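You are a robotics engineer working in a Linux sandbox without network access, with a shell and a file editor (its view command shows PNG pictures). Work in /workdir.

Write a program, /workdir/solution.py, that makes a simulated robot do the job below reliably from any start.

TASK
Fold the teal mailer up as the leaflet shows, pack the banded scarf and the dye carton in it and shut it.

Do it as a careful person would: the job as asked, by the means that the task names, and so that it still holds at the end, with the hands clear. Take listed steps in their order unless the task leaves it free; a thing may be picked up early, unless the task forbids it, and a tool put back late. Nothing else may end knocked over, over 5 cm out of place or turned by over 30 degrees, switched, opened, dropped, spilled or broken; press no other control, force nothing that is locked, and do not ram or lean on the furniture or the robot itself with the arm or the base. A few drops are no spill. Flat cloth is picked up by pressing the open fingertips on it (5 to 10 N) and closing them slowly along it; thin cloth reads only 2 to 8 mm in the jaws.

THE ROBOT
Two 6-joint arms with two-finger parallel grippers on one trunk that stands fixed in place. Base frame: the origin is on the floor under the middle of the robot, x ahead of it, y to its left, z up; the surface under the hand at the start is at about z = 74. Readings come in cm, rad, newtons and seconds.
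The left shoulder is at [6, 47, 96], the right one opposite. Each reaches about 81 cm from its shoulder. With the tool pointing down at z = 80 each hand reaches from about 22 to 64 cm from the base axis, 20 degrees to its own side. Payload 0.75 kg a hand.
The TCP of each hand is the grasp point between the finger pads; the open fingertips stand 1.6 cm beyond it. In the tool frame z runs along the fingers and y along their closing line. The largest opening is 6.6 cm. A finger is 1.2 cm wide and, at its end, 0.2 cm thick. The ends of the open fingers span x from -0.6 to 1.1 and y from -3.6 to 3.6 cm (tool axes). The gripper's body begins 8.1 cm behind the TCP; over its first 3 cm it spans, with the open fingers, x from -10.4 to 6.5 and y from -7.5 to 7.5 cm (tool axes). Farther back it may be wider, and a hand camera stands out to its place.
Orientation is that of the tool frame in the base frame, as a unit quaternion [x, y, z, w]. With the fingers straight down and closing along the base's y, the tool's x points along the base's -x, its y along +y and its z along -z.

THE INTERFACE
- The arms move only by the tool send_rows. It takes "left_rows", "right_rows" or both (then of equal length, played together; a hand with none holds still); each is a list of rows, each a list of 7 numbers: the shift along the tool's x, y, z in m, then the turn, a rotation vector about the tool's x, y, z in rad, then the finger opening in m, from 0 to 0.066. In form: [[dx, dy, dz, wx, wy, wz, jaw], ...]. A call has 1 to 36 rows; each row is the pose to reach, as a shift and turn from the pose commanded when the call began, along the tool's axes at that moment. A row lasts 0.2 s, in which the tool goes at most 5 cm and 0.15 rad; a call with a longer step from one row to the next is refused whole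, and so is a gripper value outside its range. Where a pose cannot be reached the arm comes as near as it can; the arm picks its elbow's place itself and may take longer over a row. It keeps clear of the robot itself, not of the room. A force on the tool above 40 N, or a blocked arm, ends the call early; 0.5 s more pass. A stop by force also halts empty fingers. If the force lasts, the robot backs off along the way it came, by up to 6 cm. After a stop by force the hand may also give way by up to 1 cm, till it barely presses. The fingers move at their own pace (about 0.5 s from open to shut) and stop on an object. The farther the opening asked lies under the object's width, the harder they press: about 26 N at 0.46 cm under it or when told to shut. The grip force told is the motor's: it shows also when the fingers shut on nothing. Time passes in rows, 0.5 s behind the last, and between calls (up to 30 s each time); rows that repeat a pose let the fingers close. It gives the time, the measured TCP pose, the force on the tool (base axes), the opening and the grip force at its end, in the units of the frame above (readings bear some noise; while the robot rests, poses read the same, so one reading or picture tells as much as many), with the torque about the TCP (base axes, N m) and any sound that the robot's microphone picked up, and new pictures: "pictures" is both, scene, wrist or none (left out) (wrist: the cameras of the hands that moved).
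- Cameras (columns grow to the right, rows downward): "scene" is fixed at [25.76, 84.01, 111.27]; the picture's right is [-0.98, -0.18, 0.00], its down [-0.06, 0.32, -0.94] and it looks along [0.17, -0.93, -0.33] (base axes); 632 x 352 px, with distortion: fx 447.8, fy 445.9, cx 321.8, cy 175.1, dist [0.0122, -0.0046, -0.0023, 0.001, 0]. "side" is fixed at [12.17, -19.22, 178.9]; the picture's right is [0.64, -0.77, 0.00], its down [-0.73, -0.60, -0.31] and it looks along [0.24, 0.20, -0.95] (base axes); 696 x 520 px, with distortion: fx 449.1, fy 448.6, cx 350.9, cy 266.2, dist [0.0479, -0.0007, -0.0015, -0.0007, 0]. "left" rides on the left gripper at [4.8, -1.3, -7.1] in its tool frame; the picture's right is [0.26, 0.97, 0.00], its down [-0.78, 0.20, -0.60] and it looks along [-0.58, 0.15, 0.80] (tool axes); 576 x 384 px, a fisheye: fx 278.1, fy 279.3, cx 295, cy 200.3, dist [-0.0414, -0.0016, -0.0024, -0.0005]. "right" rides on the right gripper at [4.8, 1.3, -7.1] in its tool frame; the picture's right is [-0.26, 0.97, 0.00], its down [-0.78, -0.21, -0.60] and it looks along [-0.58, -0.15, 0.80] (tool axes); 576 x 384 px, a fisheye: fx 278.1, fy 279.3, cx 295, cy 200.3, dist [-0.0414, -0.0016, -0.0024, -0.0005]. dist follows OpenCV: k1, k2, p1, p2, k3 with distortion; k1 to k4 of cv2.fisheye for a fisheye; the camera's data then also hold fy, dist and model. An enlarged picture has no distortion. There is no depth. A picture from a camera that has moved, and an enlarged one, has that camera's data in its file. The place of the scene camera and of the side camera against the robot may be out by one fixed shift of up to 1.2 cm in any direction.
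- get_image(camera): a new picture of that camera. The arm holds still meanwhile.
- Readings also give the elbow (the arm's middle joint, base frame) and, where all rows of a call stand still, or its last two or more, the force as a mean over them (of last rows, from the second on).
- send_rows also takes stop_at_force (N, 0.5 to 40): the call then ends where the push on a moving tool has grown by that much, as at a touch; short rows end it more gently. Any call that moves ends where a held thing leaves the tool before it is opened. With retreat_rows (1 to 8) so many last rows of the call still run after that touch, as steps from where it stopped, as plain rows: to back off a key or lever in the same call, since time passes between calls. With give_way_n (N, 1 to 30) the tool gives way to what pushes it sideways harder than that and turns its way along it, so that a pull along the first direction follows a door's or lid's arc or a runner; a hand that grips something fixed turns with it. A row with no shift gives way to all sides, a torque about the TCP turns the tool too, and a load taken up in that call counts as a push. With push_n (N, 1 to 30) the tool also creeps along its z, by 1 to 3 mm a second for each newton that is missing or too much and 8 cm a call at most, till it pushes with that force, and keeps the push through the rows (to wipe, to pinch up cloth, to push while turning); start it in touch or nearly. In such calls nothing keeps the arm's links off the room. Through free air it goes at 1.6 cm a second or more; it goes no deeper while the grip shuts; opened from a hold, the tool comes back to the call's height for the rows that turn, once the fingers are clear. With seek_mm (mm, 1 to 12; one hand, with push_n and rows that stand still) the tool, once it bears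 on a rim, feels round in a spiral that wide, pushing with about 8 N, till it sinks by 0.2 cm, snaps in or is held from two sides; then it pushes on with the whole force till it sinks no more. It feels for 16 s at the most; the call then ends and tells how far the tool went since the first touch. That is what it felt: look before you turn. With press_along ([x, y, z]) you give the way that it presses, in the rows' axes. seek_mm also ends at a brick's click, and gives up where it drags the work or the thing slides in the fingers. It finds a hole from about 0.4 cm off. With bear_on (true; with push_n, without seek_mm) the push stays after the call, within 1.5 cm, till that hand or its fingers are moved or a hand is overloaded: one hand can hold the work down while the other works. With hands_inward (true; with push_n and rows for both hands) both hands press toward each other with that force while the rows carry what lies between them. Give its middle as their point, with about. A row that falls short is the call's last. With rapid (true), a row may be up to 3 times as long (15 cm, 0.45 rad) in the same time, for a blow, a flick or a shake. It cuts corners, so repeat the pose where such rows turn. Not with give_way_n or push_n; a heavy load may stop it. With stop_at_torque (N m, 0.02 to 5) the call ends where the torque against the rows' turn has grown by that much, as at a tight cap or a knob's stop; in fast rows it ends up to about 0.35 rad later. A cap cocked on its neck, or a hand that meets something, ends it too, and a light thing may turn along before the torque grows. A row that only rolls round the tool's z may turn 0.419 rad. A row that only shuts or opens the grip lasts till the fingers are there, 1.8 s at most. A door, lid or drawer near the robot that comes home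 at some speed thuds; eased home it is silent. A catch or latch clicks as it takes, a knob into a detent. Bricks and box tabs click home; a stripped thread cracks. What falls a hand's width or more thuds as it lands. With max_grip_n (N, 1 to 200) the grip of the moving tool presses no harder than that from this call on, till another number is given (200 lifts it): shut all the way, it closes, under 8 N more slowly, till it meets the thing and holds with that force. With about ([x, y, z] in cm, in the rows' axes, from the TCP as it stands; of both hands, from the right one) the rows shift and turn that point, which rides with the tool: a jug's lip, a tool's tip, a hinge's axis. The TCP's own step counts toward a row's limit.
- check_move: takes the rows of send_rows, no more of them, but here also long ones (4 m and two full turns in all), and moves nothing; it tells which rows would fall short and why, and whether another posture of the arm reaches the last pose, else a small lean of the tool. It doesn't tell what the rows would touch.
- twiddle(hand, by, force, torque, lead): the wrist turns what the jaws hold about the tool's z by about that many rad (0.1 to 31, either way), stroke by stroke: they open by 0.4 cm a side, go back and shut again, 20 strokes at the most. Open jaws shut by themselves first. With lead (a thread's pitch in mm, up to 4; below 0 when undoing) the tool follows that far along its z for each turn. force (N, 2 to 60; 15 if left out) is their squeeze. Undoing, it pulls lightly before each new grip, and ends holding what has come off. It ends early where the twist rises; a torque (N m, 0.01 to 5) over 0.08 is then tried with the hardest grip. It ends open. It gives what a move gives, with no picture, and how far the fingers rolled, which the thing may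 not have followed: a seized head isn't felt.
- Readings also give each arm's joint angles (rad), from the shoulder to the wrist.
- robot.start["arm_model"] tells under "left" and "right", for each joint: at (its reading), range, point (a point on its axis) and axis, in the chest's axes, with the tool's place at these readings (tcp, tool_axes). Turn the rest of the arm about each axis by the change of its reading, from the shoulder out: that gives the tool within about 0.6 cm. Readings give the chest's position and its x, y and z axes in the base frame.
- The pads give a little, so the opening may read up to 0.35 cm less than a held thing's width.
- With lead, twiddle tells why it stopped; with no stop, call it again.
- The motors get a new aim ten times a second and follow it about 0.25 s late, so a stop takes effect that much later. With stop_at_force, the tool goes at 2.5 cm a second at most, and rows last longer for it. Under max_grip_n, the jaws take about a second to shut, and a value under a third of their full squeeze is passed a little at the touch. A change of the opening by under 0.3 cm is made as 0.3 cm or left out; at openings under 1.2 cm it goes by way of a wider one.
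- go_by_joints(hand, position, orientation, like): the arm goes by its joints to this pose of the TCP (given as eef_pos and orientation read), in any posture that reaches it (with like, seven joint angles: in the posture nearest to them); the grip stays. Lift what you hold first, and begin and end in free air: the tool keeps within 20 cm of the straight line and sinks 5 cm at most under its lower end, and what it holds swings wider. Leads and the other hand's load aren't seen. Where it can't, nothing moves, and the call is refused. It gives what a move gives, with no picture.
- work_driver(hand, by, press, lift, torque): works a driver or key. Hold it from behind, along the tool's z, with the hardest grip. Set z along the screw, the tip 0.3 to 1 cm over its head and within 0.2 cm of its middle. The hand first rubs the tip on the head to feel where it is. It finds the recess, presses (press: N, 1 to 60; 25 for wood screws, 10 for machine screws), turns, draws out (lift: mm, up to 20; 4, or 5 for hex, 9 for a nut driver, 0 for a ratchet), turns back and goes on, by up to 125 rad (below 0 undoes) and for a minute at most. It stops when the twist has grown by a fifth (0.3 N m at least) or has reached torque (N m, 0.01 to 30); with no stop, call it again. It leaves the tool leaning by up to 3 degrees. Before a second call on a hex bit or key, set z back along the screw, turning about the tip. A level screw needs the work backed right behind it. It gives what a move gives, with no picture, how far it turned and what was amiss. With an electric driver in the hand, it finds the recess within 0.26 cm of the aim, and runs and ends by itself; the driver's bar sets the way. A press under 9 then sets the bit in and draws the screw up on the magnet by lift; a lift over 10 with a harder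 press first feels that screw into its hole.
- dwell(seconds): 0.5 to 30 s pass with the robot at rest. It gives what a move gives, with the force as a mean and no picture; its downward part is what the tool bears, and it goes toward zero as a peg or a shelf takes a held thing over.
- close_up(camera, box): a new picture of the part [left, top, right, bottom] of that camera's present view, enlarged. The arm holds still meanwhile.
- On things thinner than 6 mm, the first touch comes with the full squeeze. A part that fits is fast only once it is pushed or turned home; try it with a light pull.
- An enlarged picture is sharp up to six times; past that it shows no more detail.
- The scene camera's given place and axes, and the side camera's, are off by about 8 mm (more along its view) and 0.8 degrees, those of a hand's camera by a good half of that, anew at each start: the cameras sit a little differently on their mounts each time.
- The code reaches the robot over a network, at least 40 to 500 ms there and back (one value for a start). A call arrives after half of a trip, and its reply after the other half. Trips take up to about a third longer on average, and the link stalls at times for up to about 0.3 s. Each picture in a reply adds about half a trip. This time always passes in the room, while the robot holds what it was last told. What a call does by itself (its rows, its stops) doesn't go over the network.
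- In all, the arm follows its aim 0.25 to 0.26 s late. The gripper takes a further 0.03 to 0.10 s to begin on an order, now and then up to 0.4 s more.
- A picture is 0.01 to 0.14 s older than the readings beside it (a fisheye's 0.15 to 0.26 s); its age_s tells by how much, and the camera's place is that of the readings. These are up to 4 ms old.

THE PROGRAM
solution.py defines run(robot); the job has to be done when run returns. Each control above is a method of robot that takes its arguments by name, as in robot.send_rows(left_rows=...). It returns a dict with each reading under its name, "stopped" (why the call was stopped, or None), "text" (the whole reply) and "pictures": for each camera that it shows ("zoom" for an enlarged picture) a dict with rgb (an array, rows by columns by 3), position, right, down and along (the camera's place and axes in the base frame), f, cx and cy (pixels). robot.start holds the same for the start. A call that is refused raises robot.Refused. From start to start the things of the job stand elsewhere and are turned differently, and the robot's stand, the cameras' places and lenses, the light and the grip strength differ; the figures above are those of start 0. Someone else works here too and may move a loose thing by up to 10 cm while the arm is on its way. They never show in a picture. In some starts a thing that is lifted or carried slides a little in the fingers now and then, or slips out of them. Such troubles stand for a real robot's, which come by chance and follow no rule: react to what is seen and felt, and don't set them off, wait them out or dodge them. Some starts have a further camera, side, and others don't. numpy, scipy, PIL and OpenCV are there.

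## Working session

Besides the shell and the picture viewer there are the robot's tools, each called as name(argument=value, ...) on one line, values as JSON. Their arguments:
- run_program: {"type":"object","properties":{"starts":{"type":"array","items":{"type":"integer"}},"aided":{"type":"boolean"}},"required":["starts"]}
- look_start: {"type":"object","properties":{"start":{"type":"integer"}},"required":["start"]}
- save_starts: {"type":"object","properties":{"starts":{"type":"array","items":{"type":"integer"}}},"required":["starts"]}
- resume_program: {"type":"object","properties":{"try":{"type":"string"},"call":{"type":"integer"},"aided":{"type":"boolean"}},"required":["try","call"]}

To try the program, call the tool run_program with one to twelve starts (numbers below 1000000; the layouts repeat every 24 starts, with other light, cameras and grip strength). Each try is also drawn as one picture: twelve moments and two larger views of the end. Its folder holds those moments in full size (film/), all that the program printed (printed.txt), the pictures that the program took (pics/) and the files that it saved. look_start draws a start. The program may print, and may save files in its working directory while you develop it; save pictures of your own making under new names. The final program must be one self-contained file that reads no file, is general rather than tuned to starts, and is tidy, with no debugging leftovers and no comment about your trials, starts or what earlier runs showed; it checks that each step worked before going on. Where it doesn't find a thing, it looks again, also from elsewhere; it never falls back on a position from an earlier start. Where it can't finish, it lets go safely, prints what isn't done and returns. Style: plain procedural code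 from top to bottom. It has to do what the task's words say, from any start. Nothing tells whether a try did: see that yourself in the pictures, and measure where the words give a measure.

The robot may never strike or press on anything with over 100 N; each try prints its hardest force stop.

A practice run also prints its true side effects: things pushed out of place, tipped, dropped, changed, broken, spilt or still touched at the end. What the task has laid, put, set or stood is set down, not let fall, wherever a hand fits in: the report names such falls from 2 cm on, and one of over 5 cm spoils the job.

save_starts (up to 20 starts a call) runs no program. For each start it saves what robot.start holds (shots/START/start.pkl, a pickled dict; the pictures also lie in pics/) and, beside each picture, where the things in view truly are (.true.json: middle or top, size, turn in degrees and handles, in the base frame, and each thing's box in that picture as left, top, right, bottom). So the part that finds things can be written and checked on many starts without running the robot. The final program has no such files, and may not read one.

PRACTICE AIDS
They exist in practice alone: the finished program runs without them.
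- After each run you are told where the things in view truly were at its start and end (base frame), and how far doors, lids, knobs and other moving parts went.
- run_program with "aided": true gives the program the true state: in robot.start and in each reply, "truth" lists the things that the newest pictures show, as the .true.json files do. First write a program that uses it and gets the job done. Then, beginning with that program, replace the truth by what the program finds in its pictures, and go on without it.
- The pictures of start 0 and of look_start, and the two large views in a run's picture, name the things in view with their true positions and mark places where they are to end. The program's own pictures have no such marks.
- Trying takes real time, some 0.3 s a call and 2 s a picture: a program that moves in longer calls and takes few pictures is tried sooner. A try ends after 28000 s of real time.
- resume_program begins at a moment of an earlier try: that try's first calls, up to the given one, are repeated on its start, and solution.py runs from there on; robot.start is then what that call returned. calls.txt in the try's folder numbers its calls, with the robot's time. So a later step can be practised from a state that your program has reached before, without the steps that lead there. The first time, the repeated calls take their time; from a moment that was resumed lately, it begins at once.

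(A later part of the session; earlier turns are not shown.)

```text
truly, parts that move: teal mailer left outer wall turns from 90 (shut) to 0 (open) degrees: -0 at the start, -0 to 11.1 on the way, 0.1 at the end; teal mailer left back ear turns from 90 (shut) to 0 (open) degrees: 0 at the start, -51.1 to 168.9 on the way, 100.5 at the end; teal mailer left wall top turns from 90 (shut) to 0 (open) degrees: 0 at the start, -1.9 to 9.7 on the way, -0.6 at the end; teal mailer back wall turns from 90 (shut) to 0 (open) degrees: -0 at the start, -0 to 144.9 on the way, 89 at the end; teal mailer left front ear turns from 90 (shut) to 0 (open) degrees: -0 at the start, -22.1 to 162.7 on the way, 96.7 at the end; teal mailer left inner wall turns from 90 (shut) to 0 (open) degrees: 0 at the start, 0 to 34.5 on the way, 13 at the end; teal mailer front wall turns from 90 (shut) to 0 (open) degrees: 0 at the start, 0 to 145.9 on the way, 90.2 at the end; teal mailer left lid wing turns from 90 (shut) to 0 (open) degrees: 0 at the start, -0.5 to 0.2 on the way, -0.3 at the end
ERR 1155.0 the left outer panel does not stay folded

start 59: the program ran to its end; ended at 1455 s after 513 calls; force stops 1, the hardest at 40 N; side effects: none; picture: runs/079_start59/film.png
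truly, at the start (base frame, cm): teal mailer middle [32.3, 24.7, 74.1], turned -85.0 degrees; banded scarf middle [49.0, -19.1, 75.8], turned -169.0 degrees; teal mailer inside top [32.7, 24.8, 74.3], turned -85.0 degrees; dye carton middle [47.7, -9.1, 75.8], turned -178.0 degrees; teal mailer back wall middle [41.1, 25.6, 74.1], turned to -0.0 degrees (shut 90.0, open 0.0); teal mailer lid middle [49.7, 26.4, 74.1], turned to -0.0 degrees (shut 90.0, open 0.0); teal mailer right inner wall middle [34.1, 5.4, 74.1], turned to 0.0 degrees (shut 90.0, open 0.0); teal mailer left back ear middle [39.9, 37.0, 74.1], turned to 0.0 degrees (shut 90.0, open 0.0); teal mailer left lid wing middle [48.8, 36.8, 74.1], turned to 0.0 degrees (shut 90.0, open 0.0); teal mailer right wall top middle [33.8, 8.8, 74.1], turned to 0.0 degrees (shut 90.0, open 0.0); teal mailer right back ear middle [42.0, 14.1, 74.1], turned to 0.0 degrees (shut 90.0, open 0.0); teal mailer right lid wing middle [50.7, 15.9, 74.1], turned to 0.0 degrees (shut 90.0, open 0.0); teal mailer left outer wall middle [31.2, 37.2, 74.1], turned to -0.0 degrees (shut 90.0, open 0.0); goods board middle [48.3, -14.1, 74.4], turned -173.0 degrees; teal mailer tuck flap middle [57.9, 27.1, 74.1], turned to -0.0 degrees (shut 90.0, open 0.0); teal mailer right outer wall middle [33.5, 12.3, 74.1], turned to -0.0 degrees (shut 90.0, open 0.0)
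truly, at the end (base frame, cm): teal mailer middle [36.6, 7.2, 74.1], turned -84.0 degrees; banded scarf middle [36.0, 7.4, 75.2], turned -80.0 degrees; teal mailer inside top [37.0, 7.3, 74.3], turned -84.0 degrees; dye carton middle [35.9, 7.1, 77.1], turned -81.0 degrees; teal mailer left wall top middle [35.7, 16.2, 80.4], turned to 93.0 degrees (shut 90.0, open 0.0); teal mailer right wall top middle [37.4, -1.8, 80.4], turned to 93.6 degrees (shut 90.0, open 0.0); teal mailer left outer wall middle [35.7, 16.5, 77.3], turned to 89.6 degrees (shut 90.0, open 0.0); teal mailer left lid wing middle [35.9, 15.4, 77.9], turned to 89.1 degrees (shut 90.0, open 0.0); teal mailer right outer wall middle [37.5, -2.1, 77.3], turned to 89.6 degrees (shut 90.0, open 0.0); teal mailer left inner wall middle [35.7, 15.8, 77.3], turned to 86.3 degrees (shut 90.0, open 0.0); teal mailer left front ear middle [32.6, 15.9, 77.2], turned to 89.5 degrees (shut 90.0, open 0.0); teal mailer right lid wing middle [37.5, -1.0, 77.9], turned to 89.2 degrees (shut 90.0, open 0.0); teal mailer right front ear middle [34.3, -2.1, 77.2], turned to 89.5 degrees (shut 90.0, open 0.0); teal mailer right inner wall middle [37.4, -1.4, 77.3], turned to 85.7 degrees (shut 90.0, open 0.0); teal mailer left back ear middle [38.8, 16.5, 77.1], turned to 89.5 degrees (shut 90.0, open 0.0); teal mailer right back ear middle [40.5, -1.4, 77.1], turned to 89.6 degrees (shut 90.0, open 0.0)
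truly, parts that move: teal mailer back wall turns from 90 (shut) to 0 (open) degrees: -0 at the start, -0 to 150.1 on the way, 90.7 at the end; teal mailer lid turns from 90 (shut) to 0 (open) degrees: -0 at the start, -9 to 91.5 on the way, 91.5 at the end; teal mailer right inner wall turns from 90 (shut) to 0 (open) degrees: 0 at the start, 0 to 109.2 on the way, 85.7 at the end; teal mailer left back ear turns from 90 (shut) to 0 (open) degrees: 0 at the start, -55.4 to 168.9 on the way, 89.5 at the end; teal mailer left lid wing turns from 90 (shut) to 0 (open) degrees: 0 at the start, -6.1 to 149.3 on the way, 89.1 at the end; teal mailer right wall top turns from 90 (shut) to 0 (open) degrees: 0 at the start, -1.2 to 99 on the way, 93.6 at the end; teal mailer right back ear turns from 90 (shut) to 0 (open) degrees: 0 at the start, -55.4 to 172 on the way, 89.6 at the end; teal mailer right lid wing turns from 90 (shut) to 0 (open) degrees: 0 at the start, -0.2 to 149.4 on the way, 89.2 at the end
DONE 1454.8
```

```bash
cd /workdir; ls; wc -l src/*.py; cat runs/079_start58/printed.txt | tail -40
```

```text
an1.py
an10.py
an11.py
an12.py
an13.py
an2.py
an3.py
an4.py
an5.py
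an6.py
an7.py
an8.py
an9.py
build.sh
cal20.pkl
chk.py
d1.py
d2.py
dry.py
ed.py
exp
feas.py
fing.py
fmap.py
g1.py
geo0.py
kin.py
last.sh
lay.py
ld.py
lg.py
lib0.py
map0.py
model.py
mos.py
mt.py
o1.txt
o2.txt
outl.py
p1.py
p2.py
p3.py
p4.py
p5.py
p6.py
pics
plan.py
poses.pkl
q6.py
rc.py
rect0.py
rm.py
runs
shots
smoke.py
solution.py
sq.py
src
src_v1
src_v2
src_v3
src_v4
src_v5
src_v6
src_v7
st0.py
st1.py
st2.py
start0
summ.py
t1.py
t2.py
t3.py
t4.py
t5.py
t6.py
t7.py
t8.py
t9.py
tf.py
tk.py
truth0.pkl
   82 src/a_head.py
  217 src/b_arm.py
  115 src/c_model.py
  168 src/d_cal.py
  160 src/e_track.py
  466 src/f_fold.py
  151 src/g_stage.py
   62 src/h_find.py
  118 src/i_pack.py
  102 src/w_run.py
   89 src/x_dev.py
 1730 total
ERR 1155.0 the left outer panel does not stay folded
```

```bash
cd /workdir; cat runs/079_start58/log.txt | tail -150
```

```text
[21] cal 8 0.038 (35.9,11.2,-84) err  [-0.8 -0.1 -0.1  1.6  0.2  0.2] [-0.3 -0.1  0.1  0.9 -0.6 -1.8]
[30] slide (35.9,11.2,-84) > (36.5,13.0,-90) goal (36.5,13.0,-90)
[47] get_ready/stage (36.7,12.7,-89) 
[82] cal 14 0.043 (36.6,12.6,-89) err  [-0.7  0.2 -0.4  1.4  0.4  0.4] [-0.3 -0.2  0.1  0.9 -0.5 -1.6]
[82] STATE ready real 155
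[94] raise_walls/lift_wall/loosen_ear/look_while_held (36.9,12.8,-89) 
[126] raise_walls/lift_wall/raise_wall/look_while_held (36.9,12.8,-90) lbe=13
[152] raise_walls (36.7,12.8,-89) back=45 lbe=14
[163] raise_walls/lift_wall/loosen_ear/look_while_held (36.8,12.9,-89) 
[206] raise_walls/lift_wall/raise_wall/look_while_held (36.9,12.7,-89) lfe=18
[231] raise_walls (36.8,12.5,-89) front=49 lfe=19
[247] raise_walls/crease_front_wall/look_while_held (36.9,12.7,-89) 
[277] raise_walls (40.4,12.6,-98) front=56
[277] slide (40.4,12.6,-98) > (36.5,13.0,-90) goal (36.5,13.0,-90)
[298] raise_walls/stage (38.2,13.0,-94) 
[313] raise_walls/crease_front_wall/look_while_held (38.3,13.2,-94) 
[342] raise_walls (38.8,13.2,-95) front=87 lfe=-3 rfe=-9
[342] slide (38.8,13.2,-95) > (36.5,13.0,-90) goal (36.5,13.0,-90)
[363] raise_walls/stage (37.5,13.0,-93) 
[378] raise_walls/crease_back_wall/look_while_held (37.8,13.3,-93) 
[430] raise_walls (36.5,13.7,-89) back=79 tuck=-1 lo=1 lbe=2 rbe=-7
[446] raise_walls/crease_back_wall/look_while_held (36.6,13.8,-89) 
[497] raise_walls (36.2,13.9,-88) front=80 back=87 lbe=-19 lw=0 rbe=-23
[497] STATE raise_walls real 887
[512] fold_ears/fold_ear/look_while_held (36.3,13.9,-88) 
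[545] fold_ears (36.4,13.9,-88) back=78 lbe=100
[561] fold_ears/fold_ear/look_while_held (36.4,14.2,-87) 
[594] fold_ears (36.4,14.1,-87) lfe=97
[609] fold_ears/fold_ear/look_while_held (36.5,14.2,-88) 
[642] fold_ears (36.5,14.1,-87) rbe=98
[658] fold_ears/fold_ear/look_while_held (36.5,14.3,-88) 
[692] fold_ears (36.5,14.2,-88) rfe=100
[707] fold_ears/straighten_walls/look_while_held (36.7,14.2,-88) 
[741] fold_ears (36.6,14.1,-87) front=88 back=91
[741] STATE fold_ears real 1295
[758] fold_sides/lift_side/look_while_held (36.7,14.1,-88) 
[804] fold_sides (36.8,13.9,-87) ro=35 rt=5 ri=21
[804] slide (36.8,13.9,-87) > (36.5,6.0,-90) goal (36.5,6.0,-90)
[832] fold_sides/stage (36.6,5.8,-90) 
[849] fold_sides/latch_side/look_while_held (36.8,5.9,-90) 
[879]   TEXT fold_sides/latch_side/squeeze_side heard: click, click
[904] fold_sides (36.8,5.7,-89) ro=90 rt=90 ri=90 rfe=90 rbe=90
[904] slide (36.8,5.7,-89) > (36.5,6.0,-80) goal (36.5,6.0,-80)
[930] fold_sides/stage (36.6,6.0,-80) 
[945] fold_sides/lift_side/look_while_held (36.7,6.0,-80) 
[968]   TEXT fold_sides/lift_side/loosen_side/lift_edge stopped in row 20 (left hand): the force on the tool passed its limit at 40 N (the readings are from after the stop); the commanded pose is now the measured one
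[968] BLOCKED stopped in row 20 (left hand): the force on the tool passed its limit at 40 N (the readings are from after the ['lift_side:1120', 'loosen_side:1038', 'lift_edge:884', 'go:822', 'play:237']
[986] fold_sides (36.8,6.1,-81) lo=-1 lt=0 li=11
[1003] fold_sides/lift_side/look_while_held (36.9,6.2,-81) 
[1012]   TEXT fold_sides/lift_side/loosen_side/lift_edge stopped in row 18 (left hand): the force on the tool passed its limit at 40 N (the readings are from after the stop); the commanded pose is now the measured one
[1012] BLOCKED stopped in row 18 (left hand): the force on the tool passed its limit at 40 N (the readings are from after the ['lift_side:1120', 'loosen_side:1038', 'lift_edge:884', 'go:822', 'play:237']
[1029] fold_sides (37.0,6.2,-81) lo=-1 lt=1 li=12
[1046] fold_sides/lift_side/look_while_held (37.1,6.3,-80) 
[1056]   TEXT fold_sides/lift_side/loosen_side/lift_edge stopped in row 20 (left hand): the force on the tool passed its limit at 40 N (the readings are from after the stop); the commanded pose is now the measured one
[1056] BLOCKED stopped in row 20 (left hand): the force on the tool passed its limit at 40 N (the readings are from after the ['lift_side:1120', 'loosen_side:1038', 'lift_edge:884', 'go:822', 'play:237']
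[1074] fold_sides (37.2,6.4,-81) lo=-1 lt=1 li=11
[1090] fold_sides/lift_side/look_while_held (37.3,6.5,-80) 
[1137]   TEXT fold_sides/lift_side/loosen_side/lift_edge stopped in row 23 (left hand): the force on the tool passed its limit at 40 N (the readings are from after the stop); the commanded pose is now the measured one
[1137] BLOCKED stopped in row 23 (left hand): the force on the tool passed its limit at 40 N (the readings are from after the ['lift_side:1120', 'loosen_side:1038', 'lift_edge:884', 'go:822', 'play:237']
[1155] fold_sides (37.3,6.6,-81) lo=-2 lt=2 li=12
[1155] ERR Stuck the left outer panel does not stay folded ['guarded:1719', 'fold_sides:1610', 'fold:1566']
```

```bash
cd /workdir; cat src/a_head.py src/b_arm.py
```

```text
"""Folds a roll-end tuck-top mailer, packs a scarf and a dye carton in it and shuts it. Lengths are in cm."""
import re
from collections import namedtuple
from contextlib import suppress
from types import SimpleNamespace

import cv2
import numpy as np
from scipy.ndimage import map_coordinates
from scipy.optimize import least_squares, lsq_linear, minimize
from scipy.spatial.transform import Rotation

HANDS = ("left", "right")
SIDE = {"left": -1, "right": 1}
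OTHER = {"left": "right", "right": "left"}
TABLE = 74.0
UP = np.array([0.0, 0.0, 1.0])
OPEN = 6.6
SETTING = 10.0      # seconds for which a fold is held, so that the crease sets
UPRIGHT = 87.0      # degrees from which a wall counts as upright

# What the program knows: the arms, the mailer's pose (x, y, yaw) and crease angles, and the free room on the table.
W = SimpleNamespace(robot=None, reply=None, arm={}, pose=None, angle={}, busy=[], clicks=0, room=None, source=None)


# ---------------------------------------------------------------- geometry

def unit(v):
    v = np.asarray(v, float)
    return v / np.linalg.norm(v)


def turn(v):
    """Rotation matrix of a rotation vector."""
    a = np.sqrt(v[0] * v[0] + v[1] * v[1] + v[2] * v[2])
    if a < 1e-12:
        return np.eye(3)
    k = np.array([[0, -v[2], v[1]], [v[2], 0, -v[0]], [-v[1], v[0], 0]]) / a
    return np.eye(3) + np.sin(a) * k + (1 - np.cos(a)) * k @ k


def turn_of(matrix):
    return Rotation.from_matrix(matrix).as_rotvec()


def about(axis, degrees):
    return turn(unit(axis) * np.radians(degrees))


def project(cam, points):
    d = (np.asarray(points) - cam["position"]) @ cam["R"]
    x, y, z = d[..., 0], d[..., 1], d[..., 2]
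    k = cam.get("dist", np.zeros(5))
    if cam.get("model") == "fisheye":
        r = np.hypot(x, y) + 1e-9
        t = np.arctan2(r, z)
        t2 = np.minimum(t, 1.6) ** 2
        s = t * (1 + t2 * (k[0] + t2 * (k[1] + t2 * (k[2] + t2 * k[3])))) / r
        u, v = x * s, y * s
    else:
        z = np.maximum(z, 1e-3)
        x, y = x / z, y / z
        r2 = np.minimum(x * x + y * y, 2)
        s = 1 + r2 * (k[0] + r2 * (k[1] + r2 * k[4]))
        u = x * s + 2 * k[2] * x * y + k[3] * (r2 + 2 * x * x)
        v = y * s + k[2] * (r2 + 2 * y * y) + 2 * k[3] * x * y
    return np.stack([cam["cx"] + cam["f"] * u, cam["cy"] + cam.get("fy", cam["f"]) * v], -1)


def camera_of(picture):
    u, _, vt = np.linalg.svd(np.array([picture["right"], picture["down"], picture["along"]], float).T)
    return dict(picture, R=u @ vt, position=np.array(picture["position"], float))


def nudged(cam, d):
    return dict(cam, position=cam["position"] + d[:3], R=turn(d[3:]) @ cam["R"])


def sample(image, uv):
    return map_coordinates(image, [uv[..., 1], uv[..., 0]], order=1, mode="nearest")


# ---------------------------------------------------------------- the arms

JOINTS = [0, 1, 3, 4, 5, 6]
STIFFNESS = np.array([120.0, 115.0, 170.0, 30.0, 60.0, 8.0])
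LIMITS = np.radians([[-170, -100, 16, -150, 12, -171], [170, 67, 172, 150, 122, 130]])
LEAD = np.array([[-3, -45, -12, -1, -4, -4], [3, -5, 3, 5, 4, 4]]) / 1000

Pose = namedtuple("Pose", "p rot jaw force finger", defaults=(np.zeros(3), 0))


class Stuck(Exception):
    """The job cannot go on."""


class Blocked(Exception):
    """A move was cut short."""


def make_arm(start, hand):
    model = start["arm_model"][hand]
    chest = np.array(start["chest position"], float).round(1)
    axes = np.array(model["axis"])[JOINTS]
    pose = np.array(start[hand + "_eef_pos"]), Rotation.from_quat(start[hand + "_orientation"]).as_matrix()
    return SimpleNamespace(
        q0=np.array(model["at"])[JOINTS], point=np.array(model["point"])[JOINTS] + chest,
        axis=axes / np.linalg.norm(axes, axis=1)[:, None],
        tcp=np.array(model["tcp"]) + chest, tool=Rotation.from_matrix(np.array(model["tool_axes"]).T).as_matrix(),
        q=np.array(start[hand + "_joint angles"])[JOINTS], offset=np.zeros(6), lead=LEAD.copy(), way=np.full(6, 0.5),
        force=np.zeros(3), lost=True, jaw=OPEN, mount=(None, None, -1), goal=pose, command=pose)


def forward(arm, q):
    """TCP position, tool axes, Jacobian and joint places at the joint angles q."""
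    rot, shift, axes, points = np.eye(3), np.zeros(3), [], []
    for i in range(6):
        axes.append(rot @ arm.axis[i])
        points.append(rot @ arm.point[i] + shift)
        step = turn(arm.axis[i] * (q[i] - arm.q0[i]))
        shift = shift + rot @ (arm.point[i] - step @ arm.point[i])
        rot = rot @ step
    p, axes, points = rot @ arm.tcp + shift, np.array(axes), np.array(points)
    return p, rot @ arm.tool, np.vstack([np.cross(axes, p - points).T, axes.T]), points


def fingertip(jaw, finger):
    """A fingertip in the tool frame. Finger 0 is the middle of both."""
    return np.array([0.38, finger * (jaw / 2 + 0.1), 1.6])


def inverse(arm, p, rot, q, tip=np.zeros(3)):
    """Joint angles that put the tip in its place; at a joint's limit the tool's turn gives way. Also both misses."""
    q, weight = np.clip(q, *LIMITS), np.array([3.0, 3.0, 1.0])[:, None] * rot.T
    for k in range(80):
        p1, r1, jac, _ = forward(arm, q)
        miss = np.r_[p - p1 + (rot - r1) @ tip, weight @ turn_of(rot @ r1.T)]
        jac = np.vstack([jac[:3] + np.cross(jac[3:].T, r1 @ tip).T, weight @ jac[3:]])
        damping = 0.1 + 0.15 * max(0, k - 10)
        d = np.linalg.solve(jac.T @ jac + damping ** 2 * np.eye(6), jac.T @ miss)
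        if (q + d < LIMITS[0]).any() or (q + d > LIMITS[1]).any():
            d = lsq_linear(np.vstack([jac, damping * np.eye(6)]), np.r_[miss, np.zeros(6)], tuple(LIMITS - q), "bvls").x
        if np.abs(d).max() < 5e-5:
            break
        q = q + d * min(1, 0.25 / np.abs(d).max())
    return q, np.linalg.norm(miss[:3]), np.degrees(np.linalg.norm(turn_of(rot @ r1.T)))


def tool_pose(hand):
    arm = W.arm[hand]
    return forward(arm, arm.q + arm.offset)[:2]


def take_readings(reply):
    W.reply = reply
    W.clicks += sum(line.count("click") for line in reply["text"].split("\n") if line.startswith("heard"))
    for hand, arm in W.arm.items():
        arm.q = np.array(reply[hand + "_joint angles"])[JOINTS]


def densify(arm, path, speed, spin):
    """Poses one row apart, from the arm's last goal through the path. The working fingertip goes straight."""
    rows, last = [], Pose(*arm.goal, arm.jaw, arm.force)
    for pose in path:
        start, end = (k.p + k.rot @ fingertip(k.jaw, pose.finger) for k in (last, pose))
        w, extra = turn_of(pose.rot @ last.rot.T), pose.force - last.force
        n = int(np.ceil(max(1, np.linalg.norm([pose.p - last.p, end - start, extra / 4], axis=1).max() / speed,
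                            np.linalg.norm(w) / spin)))
        for t in np.arange(1, n + 1) / n:
            rot, jaw = turn(w * t) @ last.rot, last.jaw + (pose.jaw - last.jaw) * t
            rows.append(Pose(start + (end - start) * t - rot @ fingertip(jaw, pose.finger), rot, jaw,
                             last.force + extra * t, pose.finger))
        last = pose
    return rows


def joint_loads(jac):
    """How hard the arm's weight bears on each joint, against a middling reach."""
    return np.array([1, (25 + abs(jac[2, 1])) / 75, (15 + abs(jac[2, 2])) / 45, 1, 1, 1])


def motor_aim(arm, q, way, force):
    """The pose to command so that the soft joints, which trail by sag and friction, stand at q and exert the force."""
    jac = forward(arm, q)[2]
    lead = (arm.lead[0] * (1 - way) + arm.lead[1] * way) * joint_loads(jac)
    return forward(arm, q - arm.offset + lead + jac[:3].T @ force / 100 / STIFFNESS)[:2]


def motor_rows(arm, rows):
    """For each pose: what to command, the jaw, and the goal, force, joints and joint ways that this stands for."""
    last, way, out = inverse(arm, *arm.goal, arm.q + arm.offset)[0], arm.way, []
    for p, rot, jaw, force, finger in rows:
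        q, miss, twist = inverse(arm, p, rot, last, fingertip(jaw, finger))
        if miss > 0.3 or twist > 45:
            raise Stuck("a pose is out of the arm's reach")
        last, way = q, np.clip(way + (q - last) / 0.004, 0, 1)
        out.append((motor_aim(arm, q, way, force), jaw, forward(arm, q)[:2], force, q, way))
    return out


def next_call(plans, first, count):
    """The rows of one call, from step first of the plans on, and the step that each row belongs to."""
    call, steps = {hand + "_rows": [] for hand in plans}, []
    origin = {hand: W.arm[hand].command for hand in plans}
    for k in range(first, count):
        moves = {}
        for hand, rows in plans.items():
            (p0, r0), step = W.arm[hand].command, rows[min(k, len(rows) - 1)]
            moves[hand] = p0, r0, step[0][0] - p0, turn_of(step[0][1] @ r0.T), step
        parts = int(max(max(np.linalg.norm(d) / 4.9, np.linalg.norm(w) / 0.147) for _, _, d, w, _ in moves.values())) + 1
        if len(steps) + parts > 36:
            break
        steps += [k] * parts
        for hand, (p0, r0, d, w, step) in moves.items():
            arm, (p, rot) = W.arm[hand], origin[hand]
            arm.command, arm.jaw, arm.goal, arm.force, _, arm.way = step
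            call[hand + "_rows"] += [[*(rot.T @ (p0 + d * t - p) / 100).tolist(), *turn_of(rot.T @ turn(w * t) @ r0).tolist(),
                                      float(np.clip(arm.jaw / 100, 0, 0.066))] for t in np.arange(1, parts + 1) / parts]
    return call, steps


def play(paths, speed=3.0, spin=0.11, hold=0, free=False, carrying=False, **options):
    """Moves the hands along paths of true poses. In free air the miss at the end refines the motor model."""
    plans = {hand: motor_rows(W.arm[hand], densify(W.arm[hand], path, speed, spin)) for hand, path in paths.items()}
    count, first, W.busy = max(len(rows) for rows in plans.values()) + hold, 0, list(paths)
    while first < count:
        call, steps = next_call(plans, first, count)
        take_readings(W.robot.send_rows(**call, **options))
        first, stop = steps[-1] + 1, W.reply["stopped"]
        if not stop:
            continue
        for arm in W.arm.values():
            arm.command, arm.lost = motor_aim(arm, arm.q + arm.offset, np.full(6, 0.5), np.zeros(3)), True
        if carrying and "right hand" in stop or "left the tool" not in stop:
            for hand, arm in W.arm.items():
                arm.goal, arm.force, arm.way = tool_pose(hand), np.zeros(3), np.full(6, 0.5)
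            raise Blocked(stop)
        first = steps[min(int(re.search(r"row (\d+)", stop)[1]), len(steps)) - 1]
        for hand, arm in W.arm.items():
            plans.setdefault(hand, motor_rows(arm, [Pose(*arm.goal, arm.jaw, arm.force)]))
    for hand in paths if free else ():
        arm, rows = W.arm[hand], plans[hand]
        q = rows[-1][4]
        if np.linalg.norm(tool_pose(hand)[0] - arm.goal[0]) > 1.5:
            arm.lost = True
        if not arm.lost:
            miss = np.clip(q - arm.q - arm.offset, -0.015, 0.015) / joint_loads(forward(arm, q)[2])
            moved = np.abs(q - rows[max(0, len(rows) - 4)][4]) > 0.004
            arm.lead = np.clip(arm.lead + 0.4 * miss * moved * [arm.way == 0, arm.way == 1], LEAD - 0.02, LEAD + 0.02)


def anchor(hand):
    """After a stop the robot's aim is only roughly known. This sets it outright; the hand must be in free air."""
    arm = W.arm[hand]
    take_readings(W.robot.go_by_joints(hand=hand, position=arm.command[0].tolist(), like=W.reply[hand + "_joint angles"],
                                       orientation=Rotation.from_matrix(arm.command[1]).as_quat().tolist()))
    arm.lost = False


def posture(arm, pose):
    """Joint angles for a pose, with the elbow up and the wrist bent downward, and the misses of place and turn."""
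    found = []
    for twist, roll in ((0, 0), (0, -2), (1.2, -2), (-1.2, 1), (1.2, 1), (-1.2, -1)):
        found.append(inverse(arm, pose.p, pose.rot, [arm.q[0], 0.2, 1.6, twist, 1.0, roll], fingertip(pose.jaw, pose.finger)))
        if found[-1][1] < 0.05 and found[-1][2] < 0.5:
            break
    return found[np.argmin([30 * miss + twist + 2 * k for k, (_, miss, twist) in enumerate(found)])]


def flight(hand, *poses):
    """A path through the poses on which the fingertips go straight and the wrist's joints turn evenly."""
    arm, path = W.arm[hand], []
    p0, jaw0 = arm.goal[0], arm.jaw
    q = q0 = inverse(arm, *arm.goal, arm.q + arm.offset)[0]
    for pose in poses:
        q1, miss, twist = posture(arm, pose)
        if miss > 0.3 or twist > 45:
            raise Stuck("a pose is out of the arm's reach")
        p1, r1 = forward(arm, q1)[:2]
        steps = int(np.abs(q1 - q0)[3:].max() / 0.3) + 1
        for t in np.arange(1, steps) / steps:
            q = np.r_[q[:3], (q0 + (q1 - q0) * t)[3:]]
            for _ in range(8):
                p, rot, jac, _ = forward(arm, q)
                q[:3] += np.linalg.solve(jac[:3, :3].T @ jac[:3, :3] + 30 * np.eye(3), jac[:3, :3].T @ (p0 + (p1 - p0) * t - p))
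            path.append(Pose(*forward(arm, q)[:2], jaw0 + (pose.jaw - jaw0) * t))
        path.append(Pose(p1, r1, pose.jaw))
        p0, q0, q, jaw0 = p1, q1, q1, pose.jaw
    return path


def fly(**poses):
    """Moves hands through free air, each through its list of poses."""
    for hand in poses:
        if W.arm[hand].lost and tool_pose(hand)[0][2] > TABLE + 9:
            anchor(hand)
    play({hand: flight(hand, *stops) for hand, stops in poses.items()}, speed=4.0, spin=0.13, free=True)
```

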